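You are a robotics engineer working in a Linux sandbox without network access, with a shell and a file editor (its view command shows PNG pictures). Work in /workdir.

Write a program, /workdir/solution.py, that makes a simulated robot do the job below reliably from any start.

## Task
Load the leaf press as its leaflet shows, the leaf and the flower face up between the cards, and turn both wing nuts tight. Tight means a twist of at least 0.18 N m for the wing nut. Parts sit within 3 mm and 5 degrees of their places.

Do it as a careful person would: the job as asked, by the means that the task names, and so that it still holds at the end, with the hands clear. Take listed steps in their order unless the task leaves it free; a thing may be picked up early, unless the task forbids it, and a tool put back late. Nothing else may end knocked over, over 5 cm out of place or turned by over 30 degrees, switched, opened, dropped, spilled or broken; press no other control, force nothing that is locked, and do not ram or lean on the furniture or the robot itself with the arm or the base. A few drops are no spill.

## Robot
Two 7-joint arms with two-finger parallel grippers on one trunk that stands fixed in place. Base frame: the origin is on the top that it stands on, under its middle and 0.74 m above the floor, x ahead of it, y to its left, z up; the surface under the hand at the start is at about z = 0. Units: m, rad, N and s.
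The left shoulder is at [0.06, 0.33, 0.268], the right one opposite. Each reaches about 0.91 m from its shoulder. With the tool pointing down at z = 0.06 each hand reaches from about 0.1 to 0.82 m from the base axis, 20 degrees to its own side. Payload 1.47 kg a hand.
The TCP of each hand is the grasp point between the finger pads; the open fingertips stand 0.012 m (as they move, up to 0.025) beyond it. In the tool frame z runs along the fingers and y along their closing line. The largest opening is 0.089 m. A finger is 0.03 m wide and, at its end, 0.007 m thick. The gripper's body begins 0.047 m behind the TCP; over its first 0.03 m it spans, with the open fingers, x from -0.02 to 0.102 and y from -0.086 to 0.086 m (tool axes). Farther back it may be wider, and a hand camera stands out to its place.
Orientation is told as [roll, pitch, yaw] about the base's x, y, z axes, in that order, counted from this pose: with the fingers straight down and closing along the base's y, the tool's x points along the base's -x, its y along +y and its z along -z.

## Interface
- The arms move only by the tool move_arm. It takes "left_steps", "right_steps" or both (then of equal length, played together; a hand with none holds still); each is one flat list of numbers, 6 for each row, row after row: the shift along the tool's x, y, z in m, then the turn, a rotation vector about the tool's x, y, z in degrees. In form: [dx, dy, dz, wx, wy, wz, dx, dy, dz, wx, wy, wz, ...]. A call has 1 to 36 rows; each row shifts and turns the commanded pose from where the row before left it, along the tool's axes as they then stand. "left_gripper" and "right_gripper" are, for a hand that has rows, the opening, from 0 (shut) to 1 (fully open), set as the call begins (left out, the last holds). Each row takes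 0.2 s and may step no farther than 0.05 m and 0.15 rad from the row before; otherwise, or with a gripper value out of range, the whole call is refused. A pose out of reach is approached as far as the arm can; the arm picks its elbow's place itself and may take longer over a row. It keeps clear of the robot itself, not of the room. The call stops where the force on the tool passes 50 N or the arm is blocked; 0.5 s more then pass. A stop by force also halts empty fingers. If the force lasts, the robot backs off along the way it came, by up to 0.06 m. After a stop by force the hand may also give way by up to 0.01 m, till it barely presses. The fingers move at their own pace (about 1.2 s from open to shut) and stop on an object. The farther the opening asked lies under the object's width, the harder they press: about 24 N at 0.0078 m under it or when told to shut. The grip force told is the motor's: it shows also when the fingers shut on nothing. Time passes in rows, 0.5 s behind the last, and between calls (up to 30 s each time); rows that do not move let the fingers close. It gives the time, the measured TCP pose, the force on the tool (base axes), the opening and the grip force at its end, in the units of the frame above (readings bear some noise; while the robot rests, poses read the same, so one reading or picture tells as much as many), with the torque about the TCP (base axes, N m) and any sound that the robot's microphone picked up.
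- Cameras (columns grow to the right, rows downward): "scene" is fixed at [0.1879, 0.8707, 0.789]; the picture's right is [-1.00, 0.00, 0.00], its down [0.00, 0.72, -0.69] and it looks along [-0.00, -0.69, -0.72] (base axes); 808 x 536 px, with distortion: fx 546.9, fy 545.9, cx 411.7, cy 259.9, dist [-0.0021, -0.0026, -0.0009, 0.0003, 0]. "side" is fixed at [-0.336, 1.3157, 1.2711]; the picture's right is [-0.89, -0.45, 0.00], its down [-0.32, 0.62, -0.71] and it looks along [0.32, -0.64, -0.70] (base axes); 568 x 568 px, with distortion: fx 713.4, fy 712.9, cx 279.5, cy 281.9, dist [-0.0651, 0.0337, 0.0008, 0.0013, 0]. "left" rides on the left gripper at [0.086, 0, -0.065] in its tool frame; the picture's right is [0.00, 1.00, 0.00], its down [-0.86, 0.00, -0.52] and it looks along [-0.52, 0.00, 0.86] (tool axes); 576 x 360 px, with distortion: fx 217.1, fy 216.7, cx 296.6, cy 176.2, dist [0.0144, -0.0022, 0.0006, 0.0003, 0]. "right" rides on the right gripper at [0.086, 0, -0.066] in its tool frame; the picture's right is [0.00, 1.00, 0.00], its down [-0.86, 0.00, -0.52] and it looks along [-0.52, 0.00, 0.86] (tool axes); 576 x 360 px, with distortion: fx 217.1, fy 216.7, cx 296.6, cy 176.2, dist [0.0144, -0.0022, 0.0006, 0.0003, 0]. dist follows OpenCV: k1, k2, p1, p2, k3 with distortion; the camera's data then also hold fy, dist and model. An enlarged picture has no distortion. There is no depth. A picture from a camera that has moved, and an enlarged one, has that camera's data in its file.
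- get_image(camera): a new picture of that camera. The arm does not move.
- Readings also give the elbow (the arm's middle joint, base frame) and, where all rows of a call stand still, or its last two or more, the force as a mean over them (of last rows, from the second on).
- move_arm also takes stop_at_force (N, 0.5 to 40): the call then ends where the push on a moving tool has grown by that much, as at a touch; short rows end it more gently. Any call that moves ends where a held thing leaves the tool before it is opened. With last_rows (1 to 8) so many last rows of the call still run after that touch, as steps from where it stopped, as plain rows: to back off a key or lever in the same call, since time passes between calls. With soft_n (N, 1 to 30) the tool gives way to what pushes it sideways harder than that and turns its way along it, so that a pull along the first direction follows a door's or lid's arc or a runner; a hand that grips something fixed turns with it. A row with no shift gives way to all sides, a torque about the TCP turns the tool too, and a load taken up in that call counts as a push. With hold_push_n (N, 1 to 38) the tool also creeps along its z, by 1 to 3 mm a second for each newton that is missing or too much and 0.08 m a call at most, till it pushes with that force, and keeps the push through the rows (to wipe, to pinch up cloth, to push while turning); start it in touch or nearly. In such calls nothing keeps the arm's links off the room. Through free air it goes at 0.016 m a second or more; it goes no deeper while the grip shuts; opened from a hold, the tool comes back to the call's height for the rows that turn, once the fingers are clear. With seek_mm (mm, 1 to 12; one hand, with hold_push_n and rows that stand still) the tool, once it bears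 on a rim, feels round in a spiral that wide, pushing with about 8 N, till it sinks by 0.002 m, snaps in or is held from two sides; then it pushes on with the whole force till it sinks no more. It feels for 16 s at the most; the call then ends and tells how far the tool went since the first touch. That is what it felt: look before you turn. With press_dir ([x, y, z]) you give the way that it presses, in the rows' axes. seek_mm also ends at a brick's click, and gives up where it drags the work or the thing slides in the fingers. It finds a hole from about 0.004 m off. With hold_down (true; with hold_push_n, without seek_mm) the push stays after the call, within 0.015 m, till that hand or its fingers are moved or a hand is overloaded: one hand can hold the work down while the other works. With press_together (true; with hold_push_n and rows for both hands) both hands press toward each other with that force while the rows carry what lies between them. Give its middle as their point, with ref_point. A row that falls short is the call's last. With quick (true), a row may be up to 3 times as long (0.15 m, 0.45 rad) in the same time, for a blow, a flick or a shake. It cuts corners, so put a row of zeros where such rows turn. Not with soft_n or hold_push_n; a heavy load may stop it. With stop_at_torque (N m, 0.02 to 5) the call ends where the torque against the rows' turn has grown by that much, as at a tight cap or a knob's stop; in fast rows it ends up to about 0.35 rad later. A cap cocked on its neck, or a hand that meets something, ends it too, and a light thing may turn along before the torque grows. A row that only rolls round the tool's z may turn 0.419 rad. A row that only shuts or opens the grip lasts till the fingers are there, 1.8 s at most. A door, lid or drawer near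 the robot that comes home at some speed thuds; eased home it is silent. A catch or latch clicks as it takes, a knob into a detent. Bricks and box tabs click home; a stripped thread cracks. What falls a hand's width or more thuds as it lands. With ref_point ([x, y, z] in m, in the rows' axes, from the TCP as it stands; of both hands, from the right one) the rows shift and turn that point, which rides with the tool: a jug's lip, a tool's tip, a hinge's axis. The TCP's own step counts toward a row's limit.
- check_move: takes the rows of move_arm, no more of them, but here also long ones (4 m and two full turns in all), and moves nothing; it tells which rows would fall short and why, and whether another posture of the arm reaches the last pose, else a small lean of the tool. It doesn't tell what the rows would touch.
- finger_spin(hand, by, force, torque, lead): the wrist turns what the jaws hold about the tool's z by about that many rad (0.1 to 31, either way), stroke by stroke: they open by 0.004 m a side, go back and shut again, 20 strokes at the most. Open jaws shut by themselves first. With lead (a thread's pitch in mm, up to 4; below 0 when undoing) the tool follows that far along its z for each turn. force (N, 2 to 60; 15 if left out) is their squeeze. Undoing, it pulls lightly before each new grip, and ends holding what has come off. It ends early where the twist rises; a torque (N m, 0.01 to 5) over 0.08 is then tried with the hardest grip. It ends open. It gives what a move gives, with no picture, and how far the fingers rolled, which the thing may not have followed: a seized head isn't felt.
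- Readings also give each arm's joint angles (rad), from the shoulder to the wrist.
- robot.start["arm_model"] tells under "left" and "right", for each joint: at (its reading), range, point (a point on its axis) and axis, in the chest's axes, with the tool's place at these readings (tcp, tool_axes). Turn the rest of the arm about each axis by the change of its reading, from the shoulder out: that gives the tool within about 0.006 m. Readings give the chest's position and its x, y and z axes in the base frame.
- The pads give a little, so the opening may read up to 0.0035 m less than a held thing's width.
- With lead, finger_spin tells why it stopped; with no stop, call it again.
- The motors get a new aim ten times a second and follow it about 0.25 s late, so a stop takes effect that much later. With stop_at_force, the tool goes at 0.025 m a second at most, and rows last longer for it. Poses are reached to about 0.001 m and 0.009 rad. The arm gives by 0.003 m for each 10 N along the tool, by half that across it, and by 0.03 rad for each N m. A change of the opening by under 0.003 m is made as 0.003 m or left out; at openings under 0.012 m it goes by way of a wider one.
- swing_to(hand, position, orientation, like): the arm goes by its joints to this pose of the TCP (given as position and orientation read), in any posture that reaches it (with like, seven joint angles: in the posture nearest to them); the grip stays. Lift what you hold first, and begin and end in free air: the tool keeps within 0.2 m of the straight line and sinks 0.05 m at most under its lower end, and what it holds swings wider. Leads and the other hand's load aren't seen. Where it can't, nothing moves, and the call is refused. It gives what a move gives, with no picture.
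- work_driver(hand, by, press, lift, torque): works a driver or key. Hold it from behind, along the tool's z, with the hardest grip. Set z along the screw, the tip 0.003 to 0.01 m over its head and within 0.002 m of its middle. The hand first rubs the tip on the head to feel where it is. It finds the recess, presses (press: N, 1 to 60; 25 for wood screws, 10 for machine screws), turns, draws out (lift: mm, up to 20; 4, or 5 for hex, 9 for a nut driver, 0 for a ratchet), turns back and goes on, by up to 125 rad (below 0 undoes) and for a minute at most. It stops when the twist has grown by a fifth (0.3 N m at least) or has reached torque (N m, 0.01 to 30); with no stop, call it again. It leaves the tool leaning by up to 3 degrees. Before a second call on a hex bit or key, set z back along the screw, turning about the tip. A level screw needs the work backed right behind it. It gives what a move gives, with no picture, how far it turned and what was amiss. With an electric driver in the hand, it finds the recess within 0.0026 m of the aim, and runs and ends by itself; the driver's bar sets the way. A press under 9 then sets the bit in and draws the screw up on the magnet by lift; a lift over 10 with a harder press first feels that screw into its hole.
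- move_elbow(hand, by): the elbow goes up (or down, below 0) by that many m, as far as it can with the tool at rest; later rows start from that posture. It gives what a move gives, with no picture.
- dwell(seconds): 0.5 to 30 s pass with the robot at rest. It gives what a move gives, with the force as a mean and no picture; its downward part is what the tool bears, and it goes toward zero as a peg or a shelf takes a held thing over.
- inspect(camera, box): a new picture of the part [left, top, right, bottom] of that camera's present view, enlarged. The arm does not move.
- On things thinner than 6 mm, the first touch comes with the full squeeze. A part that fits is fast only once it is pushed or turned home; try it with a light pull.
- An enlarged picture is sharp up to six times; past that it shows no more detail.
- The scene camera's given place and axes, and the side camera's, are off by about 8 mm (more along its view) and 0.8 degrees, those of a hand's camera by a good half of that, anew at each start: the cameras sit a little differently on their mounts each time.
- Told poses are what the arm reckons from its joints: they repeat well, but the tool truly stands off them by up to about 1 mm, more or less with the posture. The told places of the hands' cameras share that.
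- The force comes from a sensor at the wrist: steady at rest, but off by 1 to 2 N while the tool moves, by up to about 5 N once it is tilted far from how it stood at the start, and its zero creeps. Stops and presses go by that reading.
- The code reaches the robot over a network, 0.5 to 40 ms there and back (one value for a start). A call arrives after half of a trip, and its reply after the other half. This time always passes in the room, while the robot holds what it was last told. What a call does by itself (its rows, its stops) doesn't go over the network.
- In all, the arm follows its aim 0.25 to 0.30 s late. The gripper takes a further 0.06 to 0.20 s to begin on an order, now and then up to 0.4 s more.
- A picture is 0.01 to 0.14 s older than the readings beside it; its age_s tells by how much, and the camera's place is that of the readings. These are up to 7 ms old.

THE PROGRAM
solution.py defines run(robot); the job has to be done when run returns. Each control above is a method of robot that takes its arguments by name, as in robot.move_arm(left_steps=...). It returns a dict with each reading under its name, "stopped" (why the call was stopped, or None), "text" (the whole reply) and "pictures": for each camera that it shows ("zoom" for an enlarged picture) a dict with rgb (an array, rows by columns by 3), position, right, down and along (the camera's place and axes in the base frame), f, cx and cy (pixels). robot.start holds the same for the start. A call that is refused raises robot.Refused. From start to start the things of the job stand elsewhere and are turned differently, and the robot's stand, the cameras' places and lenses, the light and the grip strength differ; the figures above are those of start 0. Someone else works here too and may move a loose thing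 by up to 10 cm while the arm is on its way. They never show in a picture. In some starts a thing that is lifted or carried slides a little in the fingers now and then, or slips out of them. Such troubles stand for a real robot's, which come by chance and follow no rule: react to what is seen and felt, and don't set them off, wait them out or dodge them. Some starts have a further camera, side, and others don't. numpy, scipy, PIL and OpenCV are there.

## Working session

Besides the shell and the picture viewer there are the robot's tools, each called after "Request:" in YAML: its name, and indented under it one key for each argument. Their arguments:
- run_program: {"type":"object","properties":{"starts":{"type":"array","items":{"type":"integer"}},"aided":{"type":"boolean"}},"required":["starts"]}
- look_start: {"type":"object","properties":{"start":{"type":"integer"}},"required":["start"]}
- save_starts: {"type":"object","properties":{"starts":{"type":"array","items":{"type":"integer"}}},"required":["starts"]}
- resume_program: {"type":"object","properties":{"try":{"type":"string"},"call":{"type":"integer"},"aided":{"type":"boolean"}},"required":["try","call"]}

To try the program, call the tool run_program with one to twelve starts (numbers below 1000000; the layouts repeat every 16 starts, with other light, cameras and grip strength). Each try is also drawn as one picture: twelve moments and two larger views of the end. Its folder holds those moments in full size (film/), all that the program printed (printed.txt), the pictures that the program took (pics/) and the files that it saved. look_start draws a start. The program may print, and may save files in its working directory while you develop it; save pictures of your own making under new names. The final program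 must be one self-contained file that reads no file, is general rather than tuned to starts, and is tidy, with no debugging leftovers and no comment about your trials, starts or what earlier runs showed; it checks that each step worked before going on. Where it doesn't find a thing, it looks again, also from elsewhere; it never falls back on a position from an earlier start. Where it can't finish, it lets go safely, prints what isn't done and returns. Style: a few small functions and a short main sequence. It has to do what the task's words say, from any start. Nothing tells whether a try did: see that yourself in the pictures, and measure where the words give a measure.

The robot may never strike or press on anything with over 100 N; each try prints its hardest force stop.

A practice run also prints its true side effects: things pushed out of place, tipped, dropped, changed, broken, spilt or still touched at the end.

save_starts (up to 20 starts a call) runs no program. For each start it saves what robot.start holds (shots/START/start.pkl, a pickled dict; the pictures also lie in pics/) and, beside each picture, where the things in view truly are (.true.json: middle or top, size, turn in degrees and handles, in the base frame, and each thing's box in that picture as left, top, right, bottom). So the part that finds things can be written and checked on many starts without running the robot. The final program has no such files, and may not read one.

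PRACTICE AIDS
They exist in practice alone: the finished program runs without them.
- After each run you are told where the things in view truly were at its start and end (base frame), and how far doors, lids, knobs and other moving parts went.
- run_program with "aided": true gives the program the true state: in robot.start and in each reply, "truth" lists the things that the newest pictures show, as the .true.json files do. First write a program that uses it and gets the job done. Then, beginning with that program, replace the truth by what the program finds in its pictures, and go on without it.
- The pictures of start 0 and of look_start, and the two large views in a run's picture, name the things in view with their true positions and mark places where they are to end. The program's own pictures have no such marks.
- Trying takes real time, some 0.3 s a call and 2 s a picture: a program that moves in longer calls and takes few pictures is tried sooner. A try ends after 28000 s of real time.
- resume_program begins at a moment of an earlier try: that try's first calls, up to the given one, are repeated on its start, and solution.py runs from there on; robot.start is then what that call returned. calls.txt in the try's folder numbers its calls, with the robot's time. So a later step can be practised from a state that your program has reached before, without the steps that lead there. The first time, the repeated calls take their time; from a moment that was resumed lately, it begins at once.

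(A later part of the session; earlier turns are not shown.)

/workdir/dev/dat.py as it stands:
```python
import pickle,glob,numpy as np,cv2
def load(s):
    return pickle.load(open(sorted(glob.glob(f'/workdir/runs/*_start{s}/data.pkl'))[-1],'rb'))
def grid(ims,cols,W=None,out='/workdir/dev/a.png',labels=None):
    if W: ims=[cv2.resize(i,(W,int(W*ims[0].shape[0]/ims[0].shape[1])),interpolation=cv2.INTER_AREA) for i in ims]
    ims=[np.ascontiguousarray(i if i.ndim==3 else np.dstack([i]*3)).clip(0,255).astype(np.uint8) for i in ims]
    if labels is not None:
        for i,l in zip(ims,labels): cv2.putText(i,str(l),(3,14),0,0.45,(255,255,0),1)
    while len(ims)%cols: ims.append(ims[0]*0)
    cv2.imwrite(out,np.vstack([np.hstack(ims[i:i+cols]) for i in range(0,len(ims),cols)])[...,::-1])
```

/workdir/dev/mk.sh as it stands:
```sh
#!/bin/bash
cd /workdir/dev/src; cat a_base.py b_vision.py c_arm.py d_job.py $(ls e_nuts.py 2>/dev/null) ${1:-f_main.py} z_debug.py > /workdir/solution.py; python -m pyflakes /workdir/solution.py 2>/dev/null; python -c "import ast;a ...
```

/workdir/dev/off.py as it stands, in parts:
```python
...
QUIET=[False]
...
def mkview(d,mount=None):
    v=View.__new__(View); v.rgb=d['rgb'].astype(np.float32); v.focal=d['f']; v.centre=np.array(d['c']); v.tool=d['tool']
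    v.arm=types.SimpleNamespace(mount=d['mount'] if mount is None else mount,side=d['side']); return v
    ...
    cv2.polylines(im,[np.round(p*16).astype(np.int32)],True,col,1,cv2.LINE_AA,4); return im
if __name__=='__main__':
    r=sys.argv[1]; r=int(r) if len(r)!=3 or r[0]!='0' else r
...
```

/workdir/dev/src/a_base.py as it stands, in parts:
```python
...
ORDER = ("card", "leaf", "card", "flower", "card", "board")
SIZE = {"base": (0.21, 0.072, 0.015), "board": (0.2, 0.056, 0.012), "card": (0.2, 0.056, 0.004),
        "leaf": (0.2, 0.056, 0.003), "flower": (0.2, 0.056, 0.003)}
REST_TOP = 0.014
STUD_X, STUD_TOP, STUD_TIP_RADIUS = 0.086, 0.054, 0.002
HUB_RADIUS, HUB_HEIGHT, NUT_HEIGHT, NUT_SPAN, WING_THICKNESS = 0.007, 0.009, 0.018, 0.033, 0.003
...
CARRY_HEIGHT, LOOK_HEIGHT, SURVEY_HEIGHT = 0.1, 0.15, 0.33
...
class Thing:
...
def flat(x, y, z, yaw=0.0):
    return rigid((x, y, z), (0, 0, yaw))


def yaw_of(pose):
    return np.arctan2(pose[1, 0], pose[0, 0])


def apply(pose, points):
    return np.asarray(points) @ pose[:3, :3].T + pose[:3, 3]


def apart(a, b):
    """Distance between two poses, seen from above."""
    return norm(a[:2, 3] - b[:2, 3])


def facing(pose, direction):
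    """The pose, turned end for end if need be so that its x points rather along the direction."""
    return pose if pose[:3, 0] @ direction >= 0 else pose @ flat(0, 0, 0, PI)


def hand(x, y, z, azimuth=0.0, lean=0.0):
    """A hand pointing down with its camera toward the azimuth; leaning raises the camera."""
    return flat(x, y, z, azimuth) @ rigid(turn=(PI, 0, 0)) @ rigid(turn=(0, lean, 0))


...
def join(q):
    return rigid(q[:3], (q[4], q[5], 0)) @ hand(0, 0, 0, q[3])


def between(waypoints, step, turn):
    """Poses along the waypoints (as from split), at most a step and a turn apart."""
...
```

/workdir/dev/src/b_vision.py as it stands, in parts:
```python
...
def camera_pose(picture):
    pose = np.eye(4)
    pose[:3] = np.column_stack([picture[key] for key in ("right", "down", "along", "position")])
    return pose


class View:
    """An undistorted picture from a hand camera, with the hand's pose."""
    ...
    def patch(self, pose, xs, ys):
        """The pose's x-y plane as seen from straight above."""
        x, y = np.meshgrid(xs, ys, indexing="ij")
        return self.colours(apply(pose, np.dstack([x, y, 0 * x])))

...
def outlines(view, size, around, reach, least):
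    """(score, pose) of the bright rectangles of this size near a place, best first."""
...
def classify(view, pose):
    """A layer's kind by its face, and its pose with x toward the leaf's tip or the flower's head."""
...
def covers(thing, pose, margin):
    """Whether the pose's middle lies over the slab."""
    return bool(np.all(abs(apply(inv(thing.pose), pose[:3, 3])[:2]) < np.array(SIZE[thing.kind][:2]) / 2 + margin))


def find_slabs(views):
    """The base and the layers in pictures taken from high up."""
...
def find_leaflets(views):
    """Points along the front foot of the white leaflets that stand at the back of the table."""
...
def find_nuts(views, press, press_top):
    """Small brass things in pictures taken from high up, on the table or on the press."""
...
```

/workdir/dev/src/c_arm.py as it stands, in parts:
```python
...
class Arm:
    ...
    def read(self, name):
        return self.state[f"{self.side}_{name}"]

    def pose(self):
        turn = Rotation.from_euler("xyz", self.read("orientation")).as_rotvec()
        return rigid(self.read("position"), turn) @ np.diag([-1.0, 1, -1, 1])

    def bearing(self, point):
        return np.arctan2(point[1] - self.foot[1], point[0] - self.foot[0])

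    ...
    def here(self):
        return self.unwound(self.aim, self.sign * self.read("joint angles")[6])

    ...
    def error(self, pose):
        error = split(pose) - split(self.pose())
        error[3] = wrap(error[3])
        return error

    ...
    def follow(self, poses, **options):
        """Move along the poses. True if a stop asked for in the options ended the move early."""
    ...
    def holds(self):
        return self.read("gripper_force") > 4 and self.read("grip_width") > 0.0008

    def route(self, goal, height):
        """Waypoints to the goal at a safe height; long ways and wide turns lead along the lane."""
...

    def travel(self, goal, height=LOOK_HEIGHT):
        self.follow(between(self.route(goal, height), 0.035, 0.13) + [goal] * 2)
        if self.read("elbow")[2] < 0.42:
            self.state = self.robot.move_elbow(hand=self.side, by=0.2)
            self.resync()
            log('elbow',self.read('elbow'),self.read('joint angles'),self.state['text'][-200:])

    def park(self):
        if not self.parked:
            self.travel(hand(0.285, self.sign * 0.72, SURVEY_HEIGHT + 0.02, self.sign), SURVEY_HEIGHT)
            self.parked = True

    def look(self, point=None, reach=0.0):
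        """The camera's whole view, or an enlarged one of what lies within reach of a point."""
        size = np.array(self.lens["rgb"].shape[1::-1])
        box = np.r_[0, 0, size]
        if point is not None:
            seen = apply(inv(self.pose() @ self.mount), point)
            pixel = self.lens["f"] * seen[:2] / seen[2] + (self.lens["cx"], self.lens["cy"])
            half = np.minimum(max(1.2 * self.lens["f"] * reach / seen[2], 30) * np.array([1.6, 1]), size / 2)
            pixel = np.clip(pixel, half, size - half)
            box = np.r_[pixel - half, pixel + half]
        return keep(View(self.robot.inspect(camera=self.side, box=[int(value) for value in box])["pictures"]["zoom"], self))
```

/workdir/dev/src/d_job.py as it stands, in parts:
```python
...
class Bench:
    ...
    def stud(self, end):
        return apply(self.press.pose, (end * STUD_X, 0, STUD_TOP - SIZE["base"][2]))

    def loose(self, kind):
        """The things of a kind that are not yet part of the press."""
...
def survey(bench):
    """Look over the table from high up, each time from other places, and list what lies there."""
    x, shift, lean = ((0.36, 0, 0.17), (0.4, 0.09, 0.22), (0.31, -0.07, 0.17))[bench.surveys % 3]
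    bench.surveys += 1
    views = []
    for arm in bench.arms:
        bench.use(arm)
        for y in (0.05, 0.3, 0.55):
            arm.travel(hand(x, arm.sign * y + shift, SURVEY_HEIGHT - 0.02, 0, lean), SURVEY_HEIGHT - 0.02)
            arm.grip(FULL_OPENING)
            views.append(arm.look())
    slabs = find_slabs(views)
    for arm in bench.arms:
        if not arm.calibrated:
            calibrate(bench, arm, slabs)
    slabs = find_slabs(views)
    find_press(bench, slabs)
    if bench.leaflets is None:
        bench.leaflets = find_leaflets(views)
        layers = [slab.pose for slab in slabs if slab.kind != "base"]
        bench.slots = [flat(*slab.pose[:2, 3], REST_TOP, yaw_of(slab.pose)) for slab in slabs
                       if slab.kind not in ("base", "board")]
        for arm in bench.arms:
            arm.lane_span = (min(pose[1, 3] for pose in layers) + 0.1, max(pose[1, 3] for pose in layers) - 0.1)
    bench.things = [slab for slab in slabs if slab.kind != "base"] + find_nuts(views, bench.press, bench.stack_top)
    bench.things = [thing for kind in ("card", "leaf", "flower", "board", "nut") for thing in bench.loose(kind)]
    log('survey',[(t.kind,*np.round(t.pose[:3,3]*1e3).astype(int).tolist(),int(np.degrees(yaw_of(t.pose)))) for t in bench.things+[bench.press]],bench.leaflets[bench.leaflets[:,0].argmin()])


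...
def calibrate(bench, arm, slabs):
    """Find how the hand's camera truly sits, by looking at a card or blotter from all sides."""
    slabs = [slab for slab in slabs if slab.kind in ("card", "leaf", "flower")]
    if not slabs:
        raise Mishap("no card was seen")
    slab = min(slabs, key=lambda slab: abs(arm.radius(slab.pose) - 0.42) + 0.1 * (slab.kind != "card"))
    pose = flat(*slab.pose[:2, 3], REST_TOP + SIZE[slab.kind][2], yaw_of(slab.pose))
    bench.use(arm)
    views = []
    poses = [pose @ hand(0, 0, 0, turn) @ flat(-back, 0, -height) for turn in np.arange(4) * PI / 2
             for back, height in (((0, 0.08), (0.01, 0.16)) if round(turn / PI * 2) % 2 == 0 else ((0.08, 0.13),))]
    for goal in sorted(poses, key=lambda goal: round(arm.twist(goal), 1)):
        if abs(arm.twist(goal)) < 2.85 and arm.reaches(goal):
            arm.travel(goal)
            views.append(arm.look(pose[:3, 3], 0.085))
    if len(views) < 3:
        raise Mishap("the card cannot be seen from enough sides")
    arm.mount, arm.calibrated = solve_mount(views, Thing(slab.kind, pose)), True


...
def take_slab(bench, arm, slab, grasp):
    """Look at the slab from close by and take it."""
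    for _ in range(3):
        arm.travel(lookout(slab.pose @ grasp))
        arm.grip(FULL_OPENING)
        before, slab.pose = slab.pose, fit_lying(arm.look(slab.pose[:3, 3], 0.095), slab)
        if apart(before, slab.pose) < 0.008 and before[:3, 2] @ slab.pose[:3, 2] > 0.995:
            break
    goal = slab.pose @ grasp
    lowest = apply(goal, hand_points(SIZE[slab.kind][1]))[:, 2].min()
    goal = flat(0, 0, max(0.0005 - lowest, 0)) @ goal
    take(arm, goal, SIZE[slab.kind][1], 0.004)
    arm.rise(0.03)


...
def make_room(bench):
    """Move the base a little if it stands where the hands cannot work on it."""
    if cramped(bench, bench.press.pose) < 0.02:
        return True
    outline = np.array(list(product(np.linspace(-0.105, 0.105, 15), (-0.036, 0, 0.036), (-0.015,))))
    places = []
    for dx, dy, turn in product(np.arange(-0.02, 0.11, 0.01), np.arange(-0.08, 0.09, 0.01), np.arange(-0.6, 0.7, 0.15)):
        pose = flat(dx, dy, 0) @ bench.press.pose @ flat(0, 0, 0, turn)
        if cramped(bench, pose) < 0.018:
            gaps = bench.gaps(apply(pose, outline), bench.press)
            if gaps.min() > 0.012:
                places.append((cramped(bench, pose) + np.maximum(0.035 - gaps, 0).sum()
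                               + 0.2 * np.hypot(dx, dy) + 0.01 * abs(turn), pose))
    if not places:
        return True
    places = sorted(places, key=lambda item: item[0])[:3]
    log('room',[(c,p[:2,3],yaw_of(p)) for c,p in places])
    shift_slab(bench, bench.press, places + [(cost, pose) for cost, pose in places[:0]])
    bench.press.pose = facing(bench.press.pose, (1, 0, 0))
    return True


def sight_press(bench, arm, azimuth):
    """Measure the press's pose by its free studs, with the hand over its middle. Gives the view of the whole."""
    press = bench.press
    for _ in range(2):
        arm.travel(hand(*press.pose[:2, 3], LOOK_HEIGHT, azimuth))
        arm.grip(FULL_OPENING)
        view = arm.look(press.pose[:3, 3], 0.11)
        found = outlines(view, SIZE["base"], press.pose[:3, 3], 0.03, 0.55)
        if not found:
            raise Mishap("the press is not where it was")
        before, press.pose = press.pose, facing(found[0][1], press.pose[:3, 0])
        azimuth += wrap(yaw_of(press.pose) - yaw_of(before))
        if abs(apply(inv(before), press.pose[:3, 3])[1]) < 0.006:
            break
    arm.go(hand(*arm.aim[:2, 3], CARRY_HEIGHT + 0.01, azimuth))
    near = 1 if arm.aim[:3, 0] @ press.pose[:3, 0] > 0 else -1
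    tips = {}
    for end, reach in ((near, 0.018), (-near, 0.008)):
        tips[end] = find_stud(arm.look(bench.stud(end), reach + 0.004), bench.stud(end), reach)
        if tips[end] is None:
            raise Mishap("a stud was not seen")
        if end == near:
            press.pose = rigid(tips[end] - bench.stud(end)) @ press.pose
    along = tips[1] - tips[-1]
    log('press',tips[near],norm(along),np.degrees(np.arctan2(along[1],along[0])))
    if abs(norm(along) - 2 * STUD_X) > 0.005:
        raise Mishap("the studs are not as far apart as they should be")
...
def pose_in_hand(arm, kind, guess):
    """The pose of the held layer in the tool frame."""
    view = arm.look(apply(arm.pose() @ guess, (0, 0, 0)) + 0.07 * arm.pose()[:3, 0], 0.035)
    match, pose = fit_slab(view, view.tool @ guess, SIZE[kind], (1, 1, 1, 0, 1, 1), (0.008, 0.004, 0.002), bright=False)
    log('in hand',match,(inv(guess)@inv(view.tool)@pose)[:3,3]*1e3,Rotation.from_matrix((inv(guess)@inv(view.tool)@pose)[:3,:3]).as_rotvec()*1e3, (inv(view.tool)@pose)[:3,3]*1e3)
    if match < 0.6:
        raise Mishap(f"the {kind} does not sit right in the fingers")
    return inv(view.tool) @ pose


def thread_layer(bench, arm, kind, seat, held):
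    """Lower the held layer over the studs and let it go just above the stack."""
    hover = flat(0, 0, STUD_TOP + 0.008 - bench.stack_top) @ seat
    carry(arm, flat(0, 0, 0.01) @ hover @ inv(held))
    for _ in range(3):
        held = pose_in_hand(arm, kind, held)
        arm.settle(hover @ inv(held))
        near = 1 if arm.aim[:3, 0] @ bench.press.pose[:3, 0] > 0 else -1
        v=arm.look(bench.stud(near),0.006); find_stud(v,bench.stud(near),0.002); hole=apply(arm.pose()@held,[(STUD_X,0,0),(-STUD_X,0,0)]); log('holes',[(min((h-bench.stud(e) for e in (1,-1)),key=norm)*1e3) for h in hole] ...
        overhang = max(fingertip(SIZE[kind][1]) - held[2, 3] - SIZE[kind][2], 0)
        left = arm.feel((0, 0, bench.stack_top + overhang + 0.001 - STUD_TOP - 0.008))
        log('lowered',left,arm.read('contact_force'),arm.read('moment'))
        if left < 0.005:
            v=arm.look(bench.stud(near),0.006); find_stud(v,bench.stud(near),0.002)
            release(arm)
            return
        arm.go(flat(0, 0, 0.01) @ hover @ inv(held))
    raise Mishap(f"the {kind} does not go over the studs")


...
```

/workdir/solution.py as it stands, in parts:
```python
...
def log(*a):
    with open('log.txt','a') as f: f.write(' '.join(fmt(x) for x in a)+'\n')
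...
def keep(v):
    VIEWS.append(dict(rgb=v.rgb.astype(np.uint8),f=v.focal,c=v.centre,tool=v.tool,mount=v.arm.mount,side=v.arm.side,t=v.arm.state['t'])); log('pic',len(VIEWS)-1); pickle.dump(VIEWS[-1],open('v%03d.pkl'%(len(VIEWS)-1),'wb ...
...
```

```bash
cd /workdir; grep -n "mounts" dev/*.py | head; cat >> dev/off.py <<'E'
E
python - <<'E'
import re
s=open('/workdir/dev/off.py').read()
s=s.replace("if __name__","""MOUNTS=pickle.load(open('/workdir/dev/mounts.pkl','rb'))
def oldview(p,s,cal=True):
    m=inv(p['tool'])@camera_pose(p)
    return mkview(dict(rgb=p['rgb'],f=p['f'],c=(p['cx'],p['cy']),tool=p['tool'],mount=m@MOUNTS[s,p['side']] if cal else m,side=p['side']))
def truths(d):
    seen={}
    for k,l in d.items():
        for p in (sum(l,[]) if k=='cal' else l):
            for t in p['truth']: seen[t['name'],round(t['centre'][0],2),round(t['centre'][1],2)]=t
    return list(seen.values())
NAMES={'press base':'base','corrugated card':'card','leaf blotter':'leaf','flower blotter':'flower','top board':'board','wing nut':'nut'}
if __name__""")
open('/workdir/dev/off.py','w').write(s)
E
cat > dev/t9.py <<'E'
from off import *
from dat import load
import time
QUIET[0]=True
for s in range(16,32):
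    d=load(s); T=truths(d)
    for cal in (False,True):
        views=[oldview(p,s,cal) for p in d['survey']]
        t0=time.time(); slabs=find_slabs(views); t1=time.time()
        base=[x for x in slabs if x.kind=='base']
        things=slabs+(find_nuts(views,base[0],0.015) if cal and base else [])
        out=[]; used=set()
        for t in T:
            k=NAMES.get(t['name'])
            if not k or (k=='nut' and not cal): continue
            c=[(norm(x.pose[:2,3]-t['centre'][:2]),i) for i,x in enumerate(things) if x.kind==k]
            if c and min(c)[0]<0.03: used.add(min(c)[1]); out.append('%s%.0f'%(k[:2],min(c)[0]*1e3))
            else: out.append('MISS-'+k)
        extra=[(x.kind,x.pose[:3,3].round(3).tolist()) for i,x in enumerate(things) if i not in used]
        print(s,cal,'%.1fs'%(t1-t0),' '.join(sorted(out)),extra,[round(x.pose[0,0],1) for x in slabs if x.kind in('leaf','flower')])
E
cd dev; python t9.py
```

```text
dev/t3.py:4:mounts={}
dev/t3.py:14:        mounts[s,side]=M
dev/t3.py:16:pickle.dump(mounts,open('mounts.pkl','wb'))
dev/t4.py:4:mounts=pickle.load(open('mounts.pkl','rb'))
dev/t4.py:7:    V=[View(p,mounts[s,side]) for p in d['cal'][i]]; c=V[0].p['tool'][:3,3]
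dev/t5.py:4:mounts={}; st={0:[],1:[]}
dev/t6.py:5:mounts=pickle.load(open('mounts.pkl','rb'))
dev/t8.py:4:mounts=pickle.load(open('mounts.pkl','rb'))
dev/t8.py:7:    d=load(s); p=d['base'][0]; v=View(p,mounts[s,p['side']])
dev/t8.py:11:    v2=View(d['base'][1],mounts[s,p['side']]); g=moved(P,[0.085,0,0]); g[2]=0.054
16 False 3.9s ba4 bo4 ca3 ca4 ca7 fl4 le6 [] [np.float64(0.9), np.float64(0.9)]
16 True 3.8s ba1 bo4 ca0 ca1 ca3 fl2 le2 nu2 nu2 [('nut', [0.254, -0.632, 0.007]), ('nut', [0.405, -0.641, 0.007]), ('nut', [0.249, -0.674, 0.007]), ('nut', [0.291, -0.698, 0.007])] [np.float64(0.9), np.float64(0.9)]
17 False 3.6s ba7 bo6 ca3 ca8 ca9 fl6 le9 [] [np.float64(1.0), np.float64(1.0)]
17 True 3.7s ba2 bo3 ca1 ca1 ca1 fl1 le3 nu4 nu7 [('leaf', [0.26, 0.737, 0.045]), ('nut', [0.333, 0.076, 0.007]), ('nut', [0.525, -0.812, 0.007]), ('nut', [0.374, -0.598, 0.007])] [np.float64(1.0), np.float64(1.0), np.float64(-1.0)]
18 False 3.7s ba7 bo4 ca3 ca4 ca7 fl3 le6 [('base', [0.395, -0.832, 0.015]), ('flower', [0.293, 0.567, 0.017]), ('leaf', [0.075, 0.477, 0.017])] [np.float64(1.0), np.float64(1.0), np.float64(-0.1), np.float64(1.0)]
18 True 3.6s ba2 bo3 ca1 ca2 ca3 fl2 le4 nu2 nu4 [('leaf', [0.09, 0.472, 0.017]), ('base', [0.393, -0.827, 0.015]), ('nut', [0.383, 0.829, 0.007]), ('nut', [0.399, -0.845, 0.007]), ('nut', [0.246, -0.597, 0.007])] [np.float64(1.0), np.float64(1.0), np.float64(1.0)]
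19 False 3.6s ba3 bo4 ca2 ca2 ca2 fl1 le2 [('base', [0.345, -0.78, 0.015]), ('board', [0.41, 0.147, 0.017])] [np.float64(1.0), np.float64(1.0)]
19 True 3.6s ba2 bo4 ca1 ca1 ca4 fl1 le3 nu2 nu4 [('base', [0.343, -0.777, 0.015]), ('board', [0.413, 0.147, 0.017]), ('nut', [0.239, -0.641, 0.007]), ('nut', [0.167, 0.687, 0.007]), ('nut', [0.191, -0.797, 0.007]), ('nut', [0.518, -0.814, 0.007]), ('nut', [0.191, -0.833, 0.007]), ('nut', [0.363, -0.597, 0.007])] [np.float64(1.0), np.float64(1.0)]
20 False 3.6s ba5 bo7 ca3 ca3 ca6 fl3 le1 [] [np.float64(1.0), np.float64(1.0)]
20 True 3.6s ba3 bo3 ca1 ca1 ca2 fl1 le2 nu1 nu2 [('base', [0.398, -0.527, 0.015]), ('nut', [0.294, 0.383, 0.007]), ('nut', [0.3, -0.463, 0.007]), ('nut', [0.246, -0.579, 0.007]), ('nut', [0.422, -0.348, 0.007])] [np.float64(1.0), np.float64(1.0)]
21 False 3.6s ba3 bo2 ca2 ca2 ca7 fl5 le4 [('base', [0.385, 0.33, 0.015]), ('leaf', [0.31, 0.635, 0.017])] [np.float64(1.0), np.float64(1.0), np.float64(-1.0)]
21 True 3.8s ba3 bo2 ca1 ca2 ca2 fl3 le1 nu4 nu5 [('base', [0.388, 0.33, 0.015]), ('nut', [0.32, 0.02, 0.007]), ('nut', [0.287, -0.694, 0.007]), ('nut', [0.293, 0.319, 0.007]), ('nut', [0.249, -0.596, 0.007])] [np.float64(1.0), np.float64(1.0)]
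22 False 3.7s ba4 bo8 ca3 ca3 ca4 fl5 le5 [] [np.float64(1.0), np.float64(1.0)]
22 True 3.7s ba3 bo6 ca1 ca1 ca3 fl2 le3 nu1 nu9 [('nut', [0.293, -0.697, 0.007])] [np.float64(1.0), np.float64(1.0)]
23 False 3.7s ba1 bo6 ca1 ca5 ca5 fl3 le5 [('leaf', [0.315, 0.708, 0.045])] [np.float64(1.0), np.float64(1.0), np.float64(-1.0)]
23 True 3.8s ba2 bo5 ca2 ca3 ca3 fl1 le2 nu3 nu4 [('base', [0.395, -0.727, 0.015]), ('leaf', [0.318, 0.705, 0.045]), ('nut', [0.263, 0.176, 0.007]), ('nut', [0.239, 0.789, 0.007]), ('nut', [0.303, -0.797, 0.007])] [np.float64(1.0), np.float64(1.0), np.float64(-1.0)]
24 False 3.6s ba10 bo3 ca3 ca4 ca7 fl3 le6 [('leaf', [0.313, 0.717, 0.017]), ('base', [0.393, -0.729, 0.015])] [np.float64(1.0), np.float64(1.0), np.float64(-1.0)]
24 True 3.7s ba2 bo1 ca2 ca2 ca3 fl2 le1 nu3 nu3 [('base', [0.395, -0.727, 0.015]), ('leaf', [0.318, 0.707, 0.045]), ('leaf', [0.318, 0.797, 0.045]), ('nut', [0.342, 0.128, 0.007]), ('nut', [0.242, -0.776, 0.007]), ('nut', [0.314, -0.788, 0.007]), ('nut', [0.239, 0.796, 0.007])] [np.float64(1.0), np.float64(1.0), np.float64(-1.0), np.float64(-1.0)]
25 False 3.7s ba7 bo17 ca10 ca8 ca9 fl7 le7 [('base', [0.395, -0.522, 0.015])] [np.float64(0.9), np.float64(1.0)]
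25 True 3.8s ba1 bo6 ca1 ca3 ca3 fl1 le2 nu2 nu3 [('base', [0.395, -0.527, 0.015]), ('nut', [0.413, -0.524, 0.007]), ('nut', [0.308, -0.521, 0.007]), ('nut', [0.348, -0.767, 0.007]), ('nut', [0.314, -0.588, 0.007]), ('nut', [0.414, -0.347, 0.007])] [np.float64(0.9), np.float64(1.0)]
26 False 3.8s ba4 bo3 ca1 ca2 ca3 fl2 le3 [('card', [0.255, 0.808, 0.017])] [np.float64(1.0), np.float64(1.0)]
26 True 3.8s ba3 bo1 ca2 ca2 ca3 fl1 le1 nu2 nu4 [('card', [0.258, 0.808, 0.017]), ('nut', [0.33, 0.749, 0.007]), ('nut', [0.339, 0.819, 0.007])] [np.float64(1.0), np.float64(1.0)]
27 False 3.8s ba4 bo7 ca0 ca3 ca6 fl3 le5 [] [np.float64(1.0), np.float64(1.0)]
27 True 3.8s ba2 bo7 ca3 ca3 ca3 fl2 le0 nu2 nu3 [('nut', [0.135, 0.65, 0.007]), ('nut', [0.054, 0.668, 0.007]), ('nut', [0.186, 0.751, 0.007]), ('nut', [0.254, 0.089, 0.007]), ('nut', [0.521, -0.809, 0.007]), ('nut', [0.371, -0.597, 0.007])] [np.float64(1.0), np.float64(1.0)]
28 False 3.8s ba3 bo3 ca1 ca3 ca5 fl2 le2 [('leaf', [0.248, 0.568, 0.017]), ('card', [0.258, 0.808, 0.017])] [np.float64(1.0), np.float64(1.0), np.float64(-1.0)]
28 True 3.6s ba4 bo4 ca1 ca1 ca2 fl1 le2 nu2 nu4 [('leaf', [0.248, 0.57, 0.017]), ('card', [0.258, 0.813, 0.017]), ('nut', [0.189, 0.274, 0.007])] [np.float64(1.0), np.float64(1.0), np.float64(-1.0)]
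29 False 3.7s ba6 bo5 ca1 ca2 ca6 fl1 le4 [] [np.float64(1.0), np.float64(1.0)]
29 True 3.7s ba4 bo3 ca2 ca3 ca4 fl3 le2 nu1 nu3 [('nut', [0.333, 0.346, 0.007]), ('nut', [0.249, -0.594, 0.007]), ('nut', [0.401, -0.845, 0.007]), ('nut', [0.384, 0.846, 0.007])] [np.float64(1.0), np.float64(1.0)]
30 False 3.6s ba2 bo3 ca12 ca2 ca3 fl2 le12 [('base', [0.388, -0.63, 0.015])] [np.float64(1.0), np.float64(1.0)]
30 True 3.7s ba1 bo3 ca0 ca1 ca1 fl1 le2 nu1 nu1 [('base', [0.395, -0.628, 0.015]), ('nut', [0.266, -0.625, 0.007]), ('nut', [0.257, -0.691, 0.007]), ('nut', [0.347, -0.336, 0.007])] [np.float64(1.0), np.float64(1.0)]
31 False 3.7s ba2 bo4 ca2 ca4 ca6 fl4 le3 [] [np.float64(1.0), np.float64(1.0)]
31 True 3.8s ba2 bo2 ca0 ca1 ca3 fl2 le2 nu1 nu2 [('nut', [0.38, 0.215, 0.007]), ('nut', [0.26, -0.69, 0.007]), ('nut', [0.299, -0.693, 0.007])] [np.float64(1.0), np.float64(1.0)]
```

```bash
cd /workdir/dev; cat > t9.py <<'E'
from off import *
from dat import load
import time
QUIET[0]=True
ims=[];lab=[]
for s in range(16,32):
    d=load(s); T=truths(d)
    views=[oldview(p,s,True) for p in d['survey']]
    b=[t for t in T if t['name']=='press base'][0]
    base=Thing('base',flat(*b['centre'][:2],0.015,np.radians(b['yaw'])))
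    slabs=[Thing(NAMES[t['name']],flat(*t['centre'][:2],0.015,np.radians(t['yaw']))) for t in T if NAMES.get(t['name'],'nut')!='nut']
    nuts=find_nuts(views,base,0.015)
    o=[]
    for n in nuts:
        tr=any(norm(n.pose[:2,3]-t['centre'][:2])<0.02 for t in T if t['name']=='wing nut')
        cov=any(covers(x,n.pose,0) for x in slabs)
        o.append((round(apart(n.pose,base.pose),2),'T' if tr else 'c' if cov else 'F'))
        if not cov and o[-1][0]<0.5:
            v=min(views,key=lambda v:abs(v.tool[1,3]-n.pose[1,3])); ax=np.arange(-0.04,0.04,0.0008)
            ims.append(np.nan_to_num(v.patch(n.pose,-ax,-ax))); lab.append(f'{s}{o[-1][1]} {o[-1][0]}')
    print(s,' '.join('%s%.2f'%(k,r) for r,k in sorted(o)))
grid(ims,13,None,labels=lab)
E
python t9.py
```

```text
16 T0.16 T0.22 F0.69 F0.72 F0.73 F0.76
17 T0.15 T0.18 c0.21 F0.54 F0.80
18 T0.14 T0.14 F0.40 F0.67 F1.03
19 T0.08 T0.15 F0.53 F0.55 F0.71 F0.74 F0.78 F0.79
20 T0.14 T0.20 c0.24 F0.54 F0.62 F0.73
21 T0.16 T0.22 c0.23 F0.43 c0.50 F0.54
22 T0.17 T0.20 F0.76
23 T0.08 T0.12 c0.19 F0.79 F0.80
24 T0.14 c0.22 T0.23 F0.73 F0.75 F0.84
25 T0.19 T0.20 F0.53 F0.67 F0.70 F0.74 F0.92
26 T0.15 T0.16 F0.95 F1.02
27 T0.14 T0.14 c0.18 F0.55 F0.73 F0.76 F0.80 F0.83
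28 T0.28 T0.28 c0.46
29 T0.14 T0.25 F0.44 c0.53 F0.72 F1.02
30 T0.11 T0.12 F0.39 F0.67 F0.74
31 T0.15 T0.25 c0.28 F0.71 F0.72
```

View /workdir/dev/a.png

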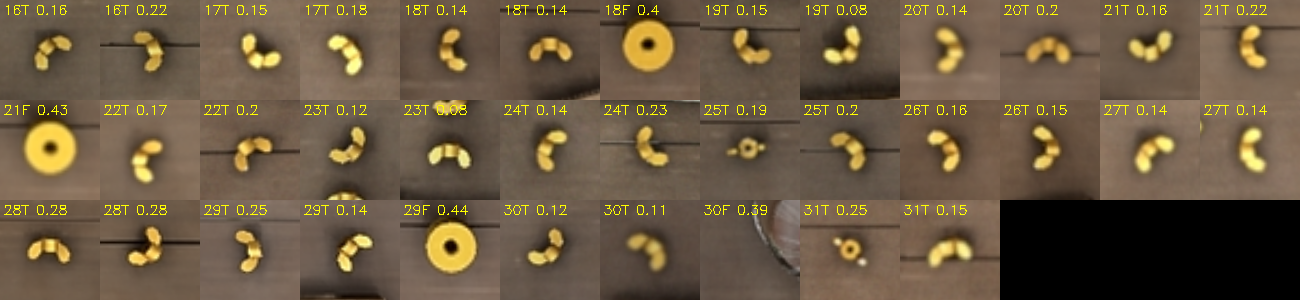

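```bash
cd /workdir/dev; cat > t10.py <<'E'
from off import *
from dat import load
QUIET[0]=True
def holes(view,pose):
    ax=np.linspace(-0.008,0.008,11); r=[]
    for e in (1,-1):
        p=view.patch(pose@flat(e*STUD_X,0,0),ax,ax).sum(2)
        if np.isnan(p).any(): r.append(np.nan); continue
        m=np.median(p); r.append(p.min()/m)
    return r
for s in range(16,32):
    d=load(s); T=truths(d)
    views=[oldview(p,s,False) for p in d['survey']]
    best={};F=[]
    for view, (kind, height) in product(views, (("base", 0.015), ("card", 0.017), ("card", 0.045))):
        for score, pose in outlines(view, SIZE[kind], (0.3, view.tool[1, 3], height), 0.3, 0.7):
            thing = classify(view, pose)
            if kind == "base": thing.kind = "base" if thing.kind == "card" else "unknown"
            if thing.kind=='unknown': continue
            tr=[t for t in T if t['name'] in NAMES and t['name']!='wing nut' and norm(pose[:2,3]-t['centre'][:2])<0.04]
            h=holes(view,pose)
            if tr:
                k=(NAMES[tr[0]['name']],round(tr[0]['centre'][1],2))
                sc=score - 0.05 * abs(pose[1, 3] - view.tool[1, 3]) - 2 * height
                if k not in best or sc>best[k][0]: best[k]=(sc,score,thing.kind,h)
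            else: F.append((thing.kind,round(float(score),2),np.round(h,2).tolist()))
    print(s,' '.join('%s%.2f(%.1f,%.1f)'%(v[2][:2],v[1],*v[3]) for k,v in sorted(best.items())),F)
E
python t10.py
```

```text
16 ba0.97(0.7,0.5) bo0.83(0.2,0.1) ca0.94(0.1,0.0) ca0.93(0.1,0.1) ca0.94(0.0,0.2) fl0.96(0.0,0.1) le0.97(0.1,0.0) [('leaf', 0.74, [0.11999999731779099, 0.8700000047683716])]
17 ba0.98(0.8,0.7) bo0.92(0.0,0.6) ca0.95(0.2,0.1) ca0.93(0.0,0.2) ca0.93(0.0,0.1) fl0.97(0.0,0.2) le0.98(0.3,0.1) []
18 ba0.96(0.5,0.6) bo0.98(0.0,0.0) ca0.95(0.2,0.0) ca0.92(0.1,0.0) ca0.93(0.1,0.0) fl0.97(0.0,0.0) le0.98(0.2,0.0) [('flower', 0.71, [0.7799999713897705, 0.9599999785423279]), ('leaf', 0.7, [0.9100000262260437, 0.17000000178813934]), ('base', 0.72, [0.6800000071525574, 0.7699999809265137]), ('card', 0.72, [0.8999999761581421, 0.9700000286102295])]
19 ba0.97(0.6,0.8) bo0.97(0.1,0.1) ca0.95(0.1,0.2) ca0.93(0.0,0.2) ca0.92(0.0,0.2) fl0.96(0.1,0.2) le0.97(0.1,0.2) [('board', 0.71, [0.6399999856948853, 0.25]), ('board', 0.7, [0.7300000190734863, 0.8100000023841858]), ('base', 0.71, [0.7300000190734863, 0.8199999928474426])]
20 ba0.96(0.8,0.8) bo0.97(0.4,0.2) ca0.93(0.0,0.1) ca0.92(0.5,0.3) ca0.90(0.5,0.4) fl0.97(0.5,0.4) le0.97(0.0,0.0) []
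21 ba0.96(0.8,0.8) bo0.94(0.0,0.1) ca0.96(0.3,0.1) ca0.93(0.0,0.2) ca0.94(0.0,0.2) fl0.96(0.2,0.3) le0.97(0.3,0.2) [('base', 0.71, [0.9599999785423279, 0.9300000071525574]), ('leaf', 0.7, [0.05999999865889549, 0.9300000071525574]), ('base', 0.76, [0.9300000071525574, 0.9399999976158142])]
22 ba0.97(0.7,0.6) bo0.96(0.2,0.1) ca0.95(0.2,0.4) ca0.94(0.2,0.0) ca0.95(0.1,0.1) fl0.97(0.2,0.0) le0.98(0.2,0.4) []
23 ba0.97(0.5,0.5) bo0.98(0.3,0.2) ca0.94(0.0,0.0) ca0.93(0.4,0.2) ca0.92(0.3,0.2) fl0.96(0.4,0.3) le0.97(0.0,0.1) [('leaf', 0.73, [0.4300000071525574, 0.9700000286102295])]
24 ba0.96(0.5,0.6) bo0.81(0.3,0.4) ca0.92(0.2,0.0) ca0.93(0.3,0.5) ca0.92(0.4,0.5) fl0.97(0.4,0.5) le0.97(0.1,0.1) [('leaf', 0.73, [0.6100000143051147, 0.9800000190734863]), ('leaf', 0.73, [0.4000000059604645, 0.949999988079071]), ('card', 0.7, [0.9800000190734863, 0.9700000286102295]), ('base', 0.71, [0.7900000214576721, 0.7300000190734863]), ('flower', 0.71, [0.9300000071525574, 0.9599999785423279])]
25 ba0.97(0.8,0.8) bo0.94(0.1,0.4) ca0.95(0.1,0.3) ca0.91(0.1,0.3) ca0.92(0.1,0.2) fl0.96(0.2,0.3) le0.97(0.0,0.2) [('base', 0.72, [0.5799999833106995, 0.6899999976158142])]
26 ba0.97(0.7,0.7) bo0.93(0.1,0.1) ca0.95(0.1,0.1) ca0.93(0.1,0.3) ca0.91(0.2,0.2) fl0.97(0.1,0.3) le0.96(0.2,0.1) [('card', 0.72, [0.8999999761581421, 0.8899999856948853]), ('board', 0.7, [0.3199999928474426, 0.11999999731779099])]
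27 ba0.97(0.4,0.6) bo0.96(0.1,0.1) ca0.91(0.3,0.4) ca0.93(0.1,0.0) ca0.95(0.1,0.0) fl0.97(0.1,0.0) le0.97(0.3,0.4) []
28 ba0.97(0.6,0.5) bo0.98(0.3,0.4) ca0.94(0.1,0.0) ca0.93(0.3,0.1) ca0.94(0.2,0.1) fl0.96(0.1,0.0) le0.97(0.0,0.0) [('leaf', 0.75, [0.3400000035762787, 0.8799999952316284]), ('card', 0.72, [0.9300000071525574, 0.9399999976158142]), ('board', 0.7, [0.9399999976158142, 0.8199999928474426])]
29 ba0.96(0.6,0.4) bo0.98(0.1,0.0) ca0.95(0.0,0.0) ca0.93(0.2,0.1) ca0.94(0.2,0.1) fl0.97(0.2,0.2) le0.97(0.1,0.0) []
30 ba0.97(0.8,0.7) bo0.97(0.3,0.3) ca0.92(0.2,0.0) ca0.94(0.2,0.4) ca0.93(0.2,0.4) fl0.97(0.3,0.5) le0.97(0.2,0.0) [('card', 0.71, [0.8999999761581421, 0.9599999785423279]), ('base', 0.7, [0.7699999809265137, 0.800000011920929])]
31 ba0.94(0.6,0.7) bo0.96(0.3,0.1) ca0.90(0.1,0.0) ca0.94(0.2,0.2) ca0.92(0.3,0.1) fl0.96(0.3,0.1) le0.97(0.0,0.0) [('leaf', 0.71, [0.9399999976158142, 0.7900000214576721])]
```

```bash
cd /workdir/dev/src; python - <<'E'
import re
s=open('c_arm.py').read()
a=s.index("    def travel(self"); b=s.index("    def park(self")
s=s[:a]+'''    def travel(self, goal, height=LOOK_HEIGHT):
        self.follow(between(self.route(goal, height), 0.035, 0.13) + [goal] * 2)
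        joints = self.read("joint angles")
        if abs(joints[2]) > 0.35 and goal[2, 3] > 0.12 and not self.holds():
            self.straighten()

    def straighten(self):
        """Bring the elbow back over the line from the arm's column to the hand."""
        joints, q = self.read("joint angles"), self.here()
        like = [-self.sign * self.bearing(q), 0, 0, joints[3], 0, joints[5], self.sign * (q[3] - self.bearing(q))]
        try:
            self.state = self.robot.swing_to(hand=self.side, position=self.read("position"),
                                             orientation=self.read("orientation"), like=[float(a) for a in like])
        except self.robot.Refused as e:
            log('refused',e)
            return
        log('swing',joints,self.read('joint angles'),self.error(self.aim))
        self.aim = self.pose()

'''+s[b:]
a=s.index("    def look(self")
s=s[:a]+'''    def look(self, pose=None, size=None):
        """The camera's whole view, or an enlarged one of a rectangle of this size about a pose."""
        frame = np.array(self.lens["rgb"].shape[1::-1])
        box = np.r_[0, 0, frame]
        if pose is not None:
            corners = np.array(list(product((-0.5, 0.5), (-0.5, 0.5), (0,)))) * (*size, 0)
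            seen = apply(inv(self.pose() @ self.mount) @ pose, corners)
            pixels = self.lens["f"] * seen[:, :2] / seen[:, 2:] + (self.lens["cx"], self.lens["cy"])
            half = frame / 2 * np.clip((np.ptp(pixels, axis=0) / frame).max(), 1 / 6, 1)
            middle = np.clip((pixels.min(0) + pixels.max(0)) / 2, half, frame - half)
            box = np.r_[middle - half, middle + half]
        return keep(View(self.robot.inspect(camera=self.side, box=[int(value) for value in box])["pictures"]["zoom"], self))
'''
open('c_arm.py','w').write(s)

s=open('d_job.py').read()
s=s.replace("arm.look(pose[:3, 3], 0.085)","arm.look(pose, SLAB_VIEW)")
s=s.replace("arm.look(slab.pose[:3, 3], 0.095)","arm.look(slab.pose, SLAB_VIEW)")
s=s.replace("arm.look(press.pose[:3, 3], 0.11)","arm.look(press.pose, SLAB_VIEW)")
s=s.replace("arm.look(bench.stud(end), reach + 0.004)","arm.look(flat(*bench.stud(end)), [2 * reach + 0.008] * 2)")
s=s.replace("arm.look(apply(arm.pose() @ guess, (0, 0, 0)) + 0.07 * arm.pose()[:3, 0], 0.035)","arm.look(facing(arm.pose() @ guess, arm.pose()[:3, 0]) @ flat(0.06, 0, 0), (0.1, 0.08))")
s=s.replace("arm.look(bench.stud(near),0.006)","arm.look(flat(*bench.stud(near)),(0.012,0.012))")
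s=s.replace('''    bench.things = [slab for slab in slabs if slab.kind != "base"] + find_nuts(views, bench.press, bench.stack_top)
    bench.things = [thing for kind in ("card", "leaf", "flower", "board", "nut") for thing in bench.loose(kind)]
''','''    nuts = [nut for nut in find_nuts(views, bench.press, bench.stack_top)
            if not any(slab.kind == "flower" and covers(slab, nut.pose, 0) for slab in slabs)]
    bench.things = slabs + sorted(nuts, key=lambda nut: apart(nut.pose, bench.press.pose))
    wanted = Counter(ORDER[len(bench.stack):] + ("nut",) * (2 - len(bench.tight)))
    bench.things = [thing for kind, count in wanted.items() for thing in bench.loose(kind)[:count]]
''')
s=s.replace('''        layers = [slab.pose for slab in slabs if slab.kind != "base"]
        bench.slots = [flat(*slab.pose[:2, 3], REST_TOP, yaw_of(slab.pose)) for slab in slabs
                       if slab.kind not in ("base", "board")]
        for arm in bench.arms:
            arm.lane_span = (min(pose[1, 3] for pose in layers) + 0.1, max(pose[1, 3] for pose in layers) - 0.1)
''','')
s=s.replace('''    if bench.leaflets is None:
        bench.leaflets = find_leaflets(views)
    nuts''','''    nuts''')
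s=s.replace('''    log('survey',''','''    if bench.leaflets is None:
        bench.leaflets = find_leaflets(views)
        bench.slots = [flat(*thing.pose[:2, 3], REST_TOP, yaw_of(thing.pose)) for thing in bench.things
                       if thing.kind not in ("board", "nut")]
        sideways = [thing.pose[1, 3] for thing in bench.things + [bench.press]]
        for arm in bench.arms:
            arm.lane_span = (min(sideways) + 0.1, max(sideways) - 0.1)
    log('survey',''')
s=s.replace('''    slabs = [slab for slab in slabs if slab.kind in ("card", "leaf", "flower")]
''','''    slabs = [slab for slab in slabs if slab.kind in ("card", "leaf", "flower")][:5]
''')
s=s.replace("places + [(cost, pose) for cost, pose in places[:0]]","places")
open('d_job.py','w').write(s)
s=open('a_base.py').read()
s=s.replace("REST_TOP = 0.014\n","SLAB_VIEW = (0.26, 0.12)\nREST_TOP = 0.014\n")
open('a_base.py','w').write(s)
s=open('b_vision.py').read()
s=s.replace("height), 0.3, 0.7):","height), 0.3, 0.75):")
open('b_vision.py','w').write(s)
E
cd /workdir; dev/mk.sh; grep -n "def survey" -A32 solution.py
```

```text
653:def survey(bench):
654-    """Look over the table from high up, each time from other places, and list what lies there."""
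655-    x, shift, lean = ((0.36, 0, 0.17), (0.4, 0.09, 0.22), (0.31, -0.07, 0.17))[bench.surveys % 3]
656-    bench.surveys += 1
657-    views = []
658-    for arm in bench.arms:
659-        bench.use(arm)
660-        for y in (0.05, 0.3, 0.55):
661-            arm.travel(hand(x, arm.sign * y + shift, SURVEY_HEIGHT - 0.02, 0, lean), SURVEY_HEIGHT - 0.02)
662-            arm.grip(FULL_OPENING)
663-            views.append(arm.look())
664-    slabs = find_slabs(views)
665-    for arm in bench.arms:
666-        if not arm.calibrated:
667-            calibrate(bench, arm, slabs)
668-    slabs = find_slabs(views)
669-    find_press(bench, slabs)
670-    nuts = [nut for nut in find_nuts(views, bench.press, bench.stack_top)
671-            if not any(slab.kind == "flower" and covers(slab, nut.pose, 0) for slab in slabs)]
672-    bench.things = slabs + sorted(nuts, key=lambda nut: apart(nut.pose, bench.press.pose))
673-    wanted = Counter(ORDER[len(bench.stack):] + ("nut",) * (2 - len(bench.tight)))
674-    bench.things = [thing for kind, count in wanted.items() for thing in bench.loose(kind)[:count]]
675-    if bench.leaflets is None:
676-        bench.leaflets = find_leaflets(views)
677-        bench.slots = [flat(*thing.pose[:2, 3], REST_TOP, yaw_of(thing.pose)) for thing in bench.things
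678-                       if thing.kind not in ("board", "nut")]
679-        sideways = [thing.pose[1, 3] for thing in bench.things + [bench.press]]
680-        for arm in bench.arms:
681-            arm.lane_span = (min(sideways) + 0.1, max(sideways) - 0.1)
682-    log('survey',[(t.kind,*np.round(t.pose[:3,3]*1e3).astype(int).tolist(),int(np.degrees(yaw_of(t.pose)))) for t in bench.things+[bench.press]],bench.leaflets[bench.leaflets[:,0].argmin()])
683-
684-
685-def find_press(bench, slabs):
```

Request:
run_program:
  starts: [0]
  aided: true

```text
start 0: the program ran to its end; ended at 664 s after 374 calls; force stops 0; side effects: none; picture: runs/017_start0/film.png
truly, at the start (base frame, m): press base middle [0.216, 0.057, 0.027], turned 2.0 degrees; corrugated card middle [0.33, 0.353, 0.016], turned 20.0 degrees; leaf blotter middle [0.254, -0.208, 0.016], turned -21.0 degrees; corrugated card middle [0.3, 0.433, 0.016], turned 20.0 degrees; flower blotter middle [0.359, 0.272, 0.016], turned 20.0 degrees; corrugated card middle [0.285, -0.127, 0.016], turned -21.0 degrees; top board middle [0.176, 0.526, 0.018], turned 174.0 degrees; wing nut middle [0.423, 0.137, 0.007], turned -157.0 degrees; wing nut middle [0.378, 0.027, 0.007], turned -50.0 degrees; leaf press leaflet middle [0.608, 0.136, 0.133], turned -94.0 degrees; long slatted rest middle [0.315, 0.393, 0.007], turned -70.0 degrees; short slatted rest middle [0.269, -0.167, 0.007], turned -111.0 degrees; mesh screen middle [0.357, 0.761, 0.06], turned 0.0 degrees; mesh screen middle [0.357, 0.797, 0.06], turned 0.0 degrees
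truly, at the end (base frame, m): press base middle [0.216, 0.057, 0.027], turned 2.0 degrees; corrugated card middle [0.33, 0.353, 0.016], turned 20.0 degrees; leaf blotter middle [0.254, -0.208, 0.016], turned -21.0 degrees; corrugated card middle [0.3, 0.433, 0.016], turned 20.0 degrees; flower blotter middle [0.359, 0.272, 0.016], turned 20.0 degrees; corrugated card middle [0.285, -0.127, 0.016], turned -21.0 degrees; top board middle [0.176, 0.526, 0.018], turned 174.0 degrees; wing nut middle [0.423, 0.137, 0.007], turned -157.0 degrees; wing nut middle [0.378, 0.027, 0.007], turned -50.0 degrees; mesh screen middle [0.357, 0.761, 0.06], turned 0.0 degrees; mesh screen middle [0.357, 0.797, 0.06], turned 0.0 degrees; mesh screen middle [0.357, 0.833, 0.06], turned 0.0 degrees; flower brew flagon middle [0.377, -0.805, 0.068], turned -90.0 degrees; mesh screen middle [0.357, 0.869, 0.06], turned 0.0 degrees; screen stand middle [0.357, 0.815, 0.018], turned -90.0 degrees; red airlock middle [0.417, -0.552, 0.051], turned -90.0 degrees
finding the parts: the views of the card do not agree
finding the parts: the views of the card do not agree
finding the parts: the views of the card do not agree
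finding the parts: the views of the card do not agree
finding the parts: the views of the card do not agree
finding the parts: the views of the card do not agree
finding the parts: the views of the card do not agree
finding the parts: the views of the card do not agree
Not done: finding the parts and all after it.
```

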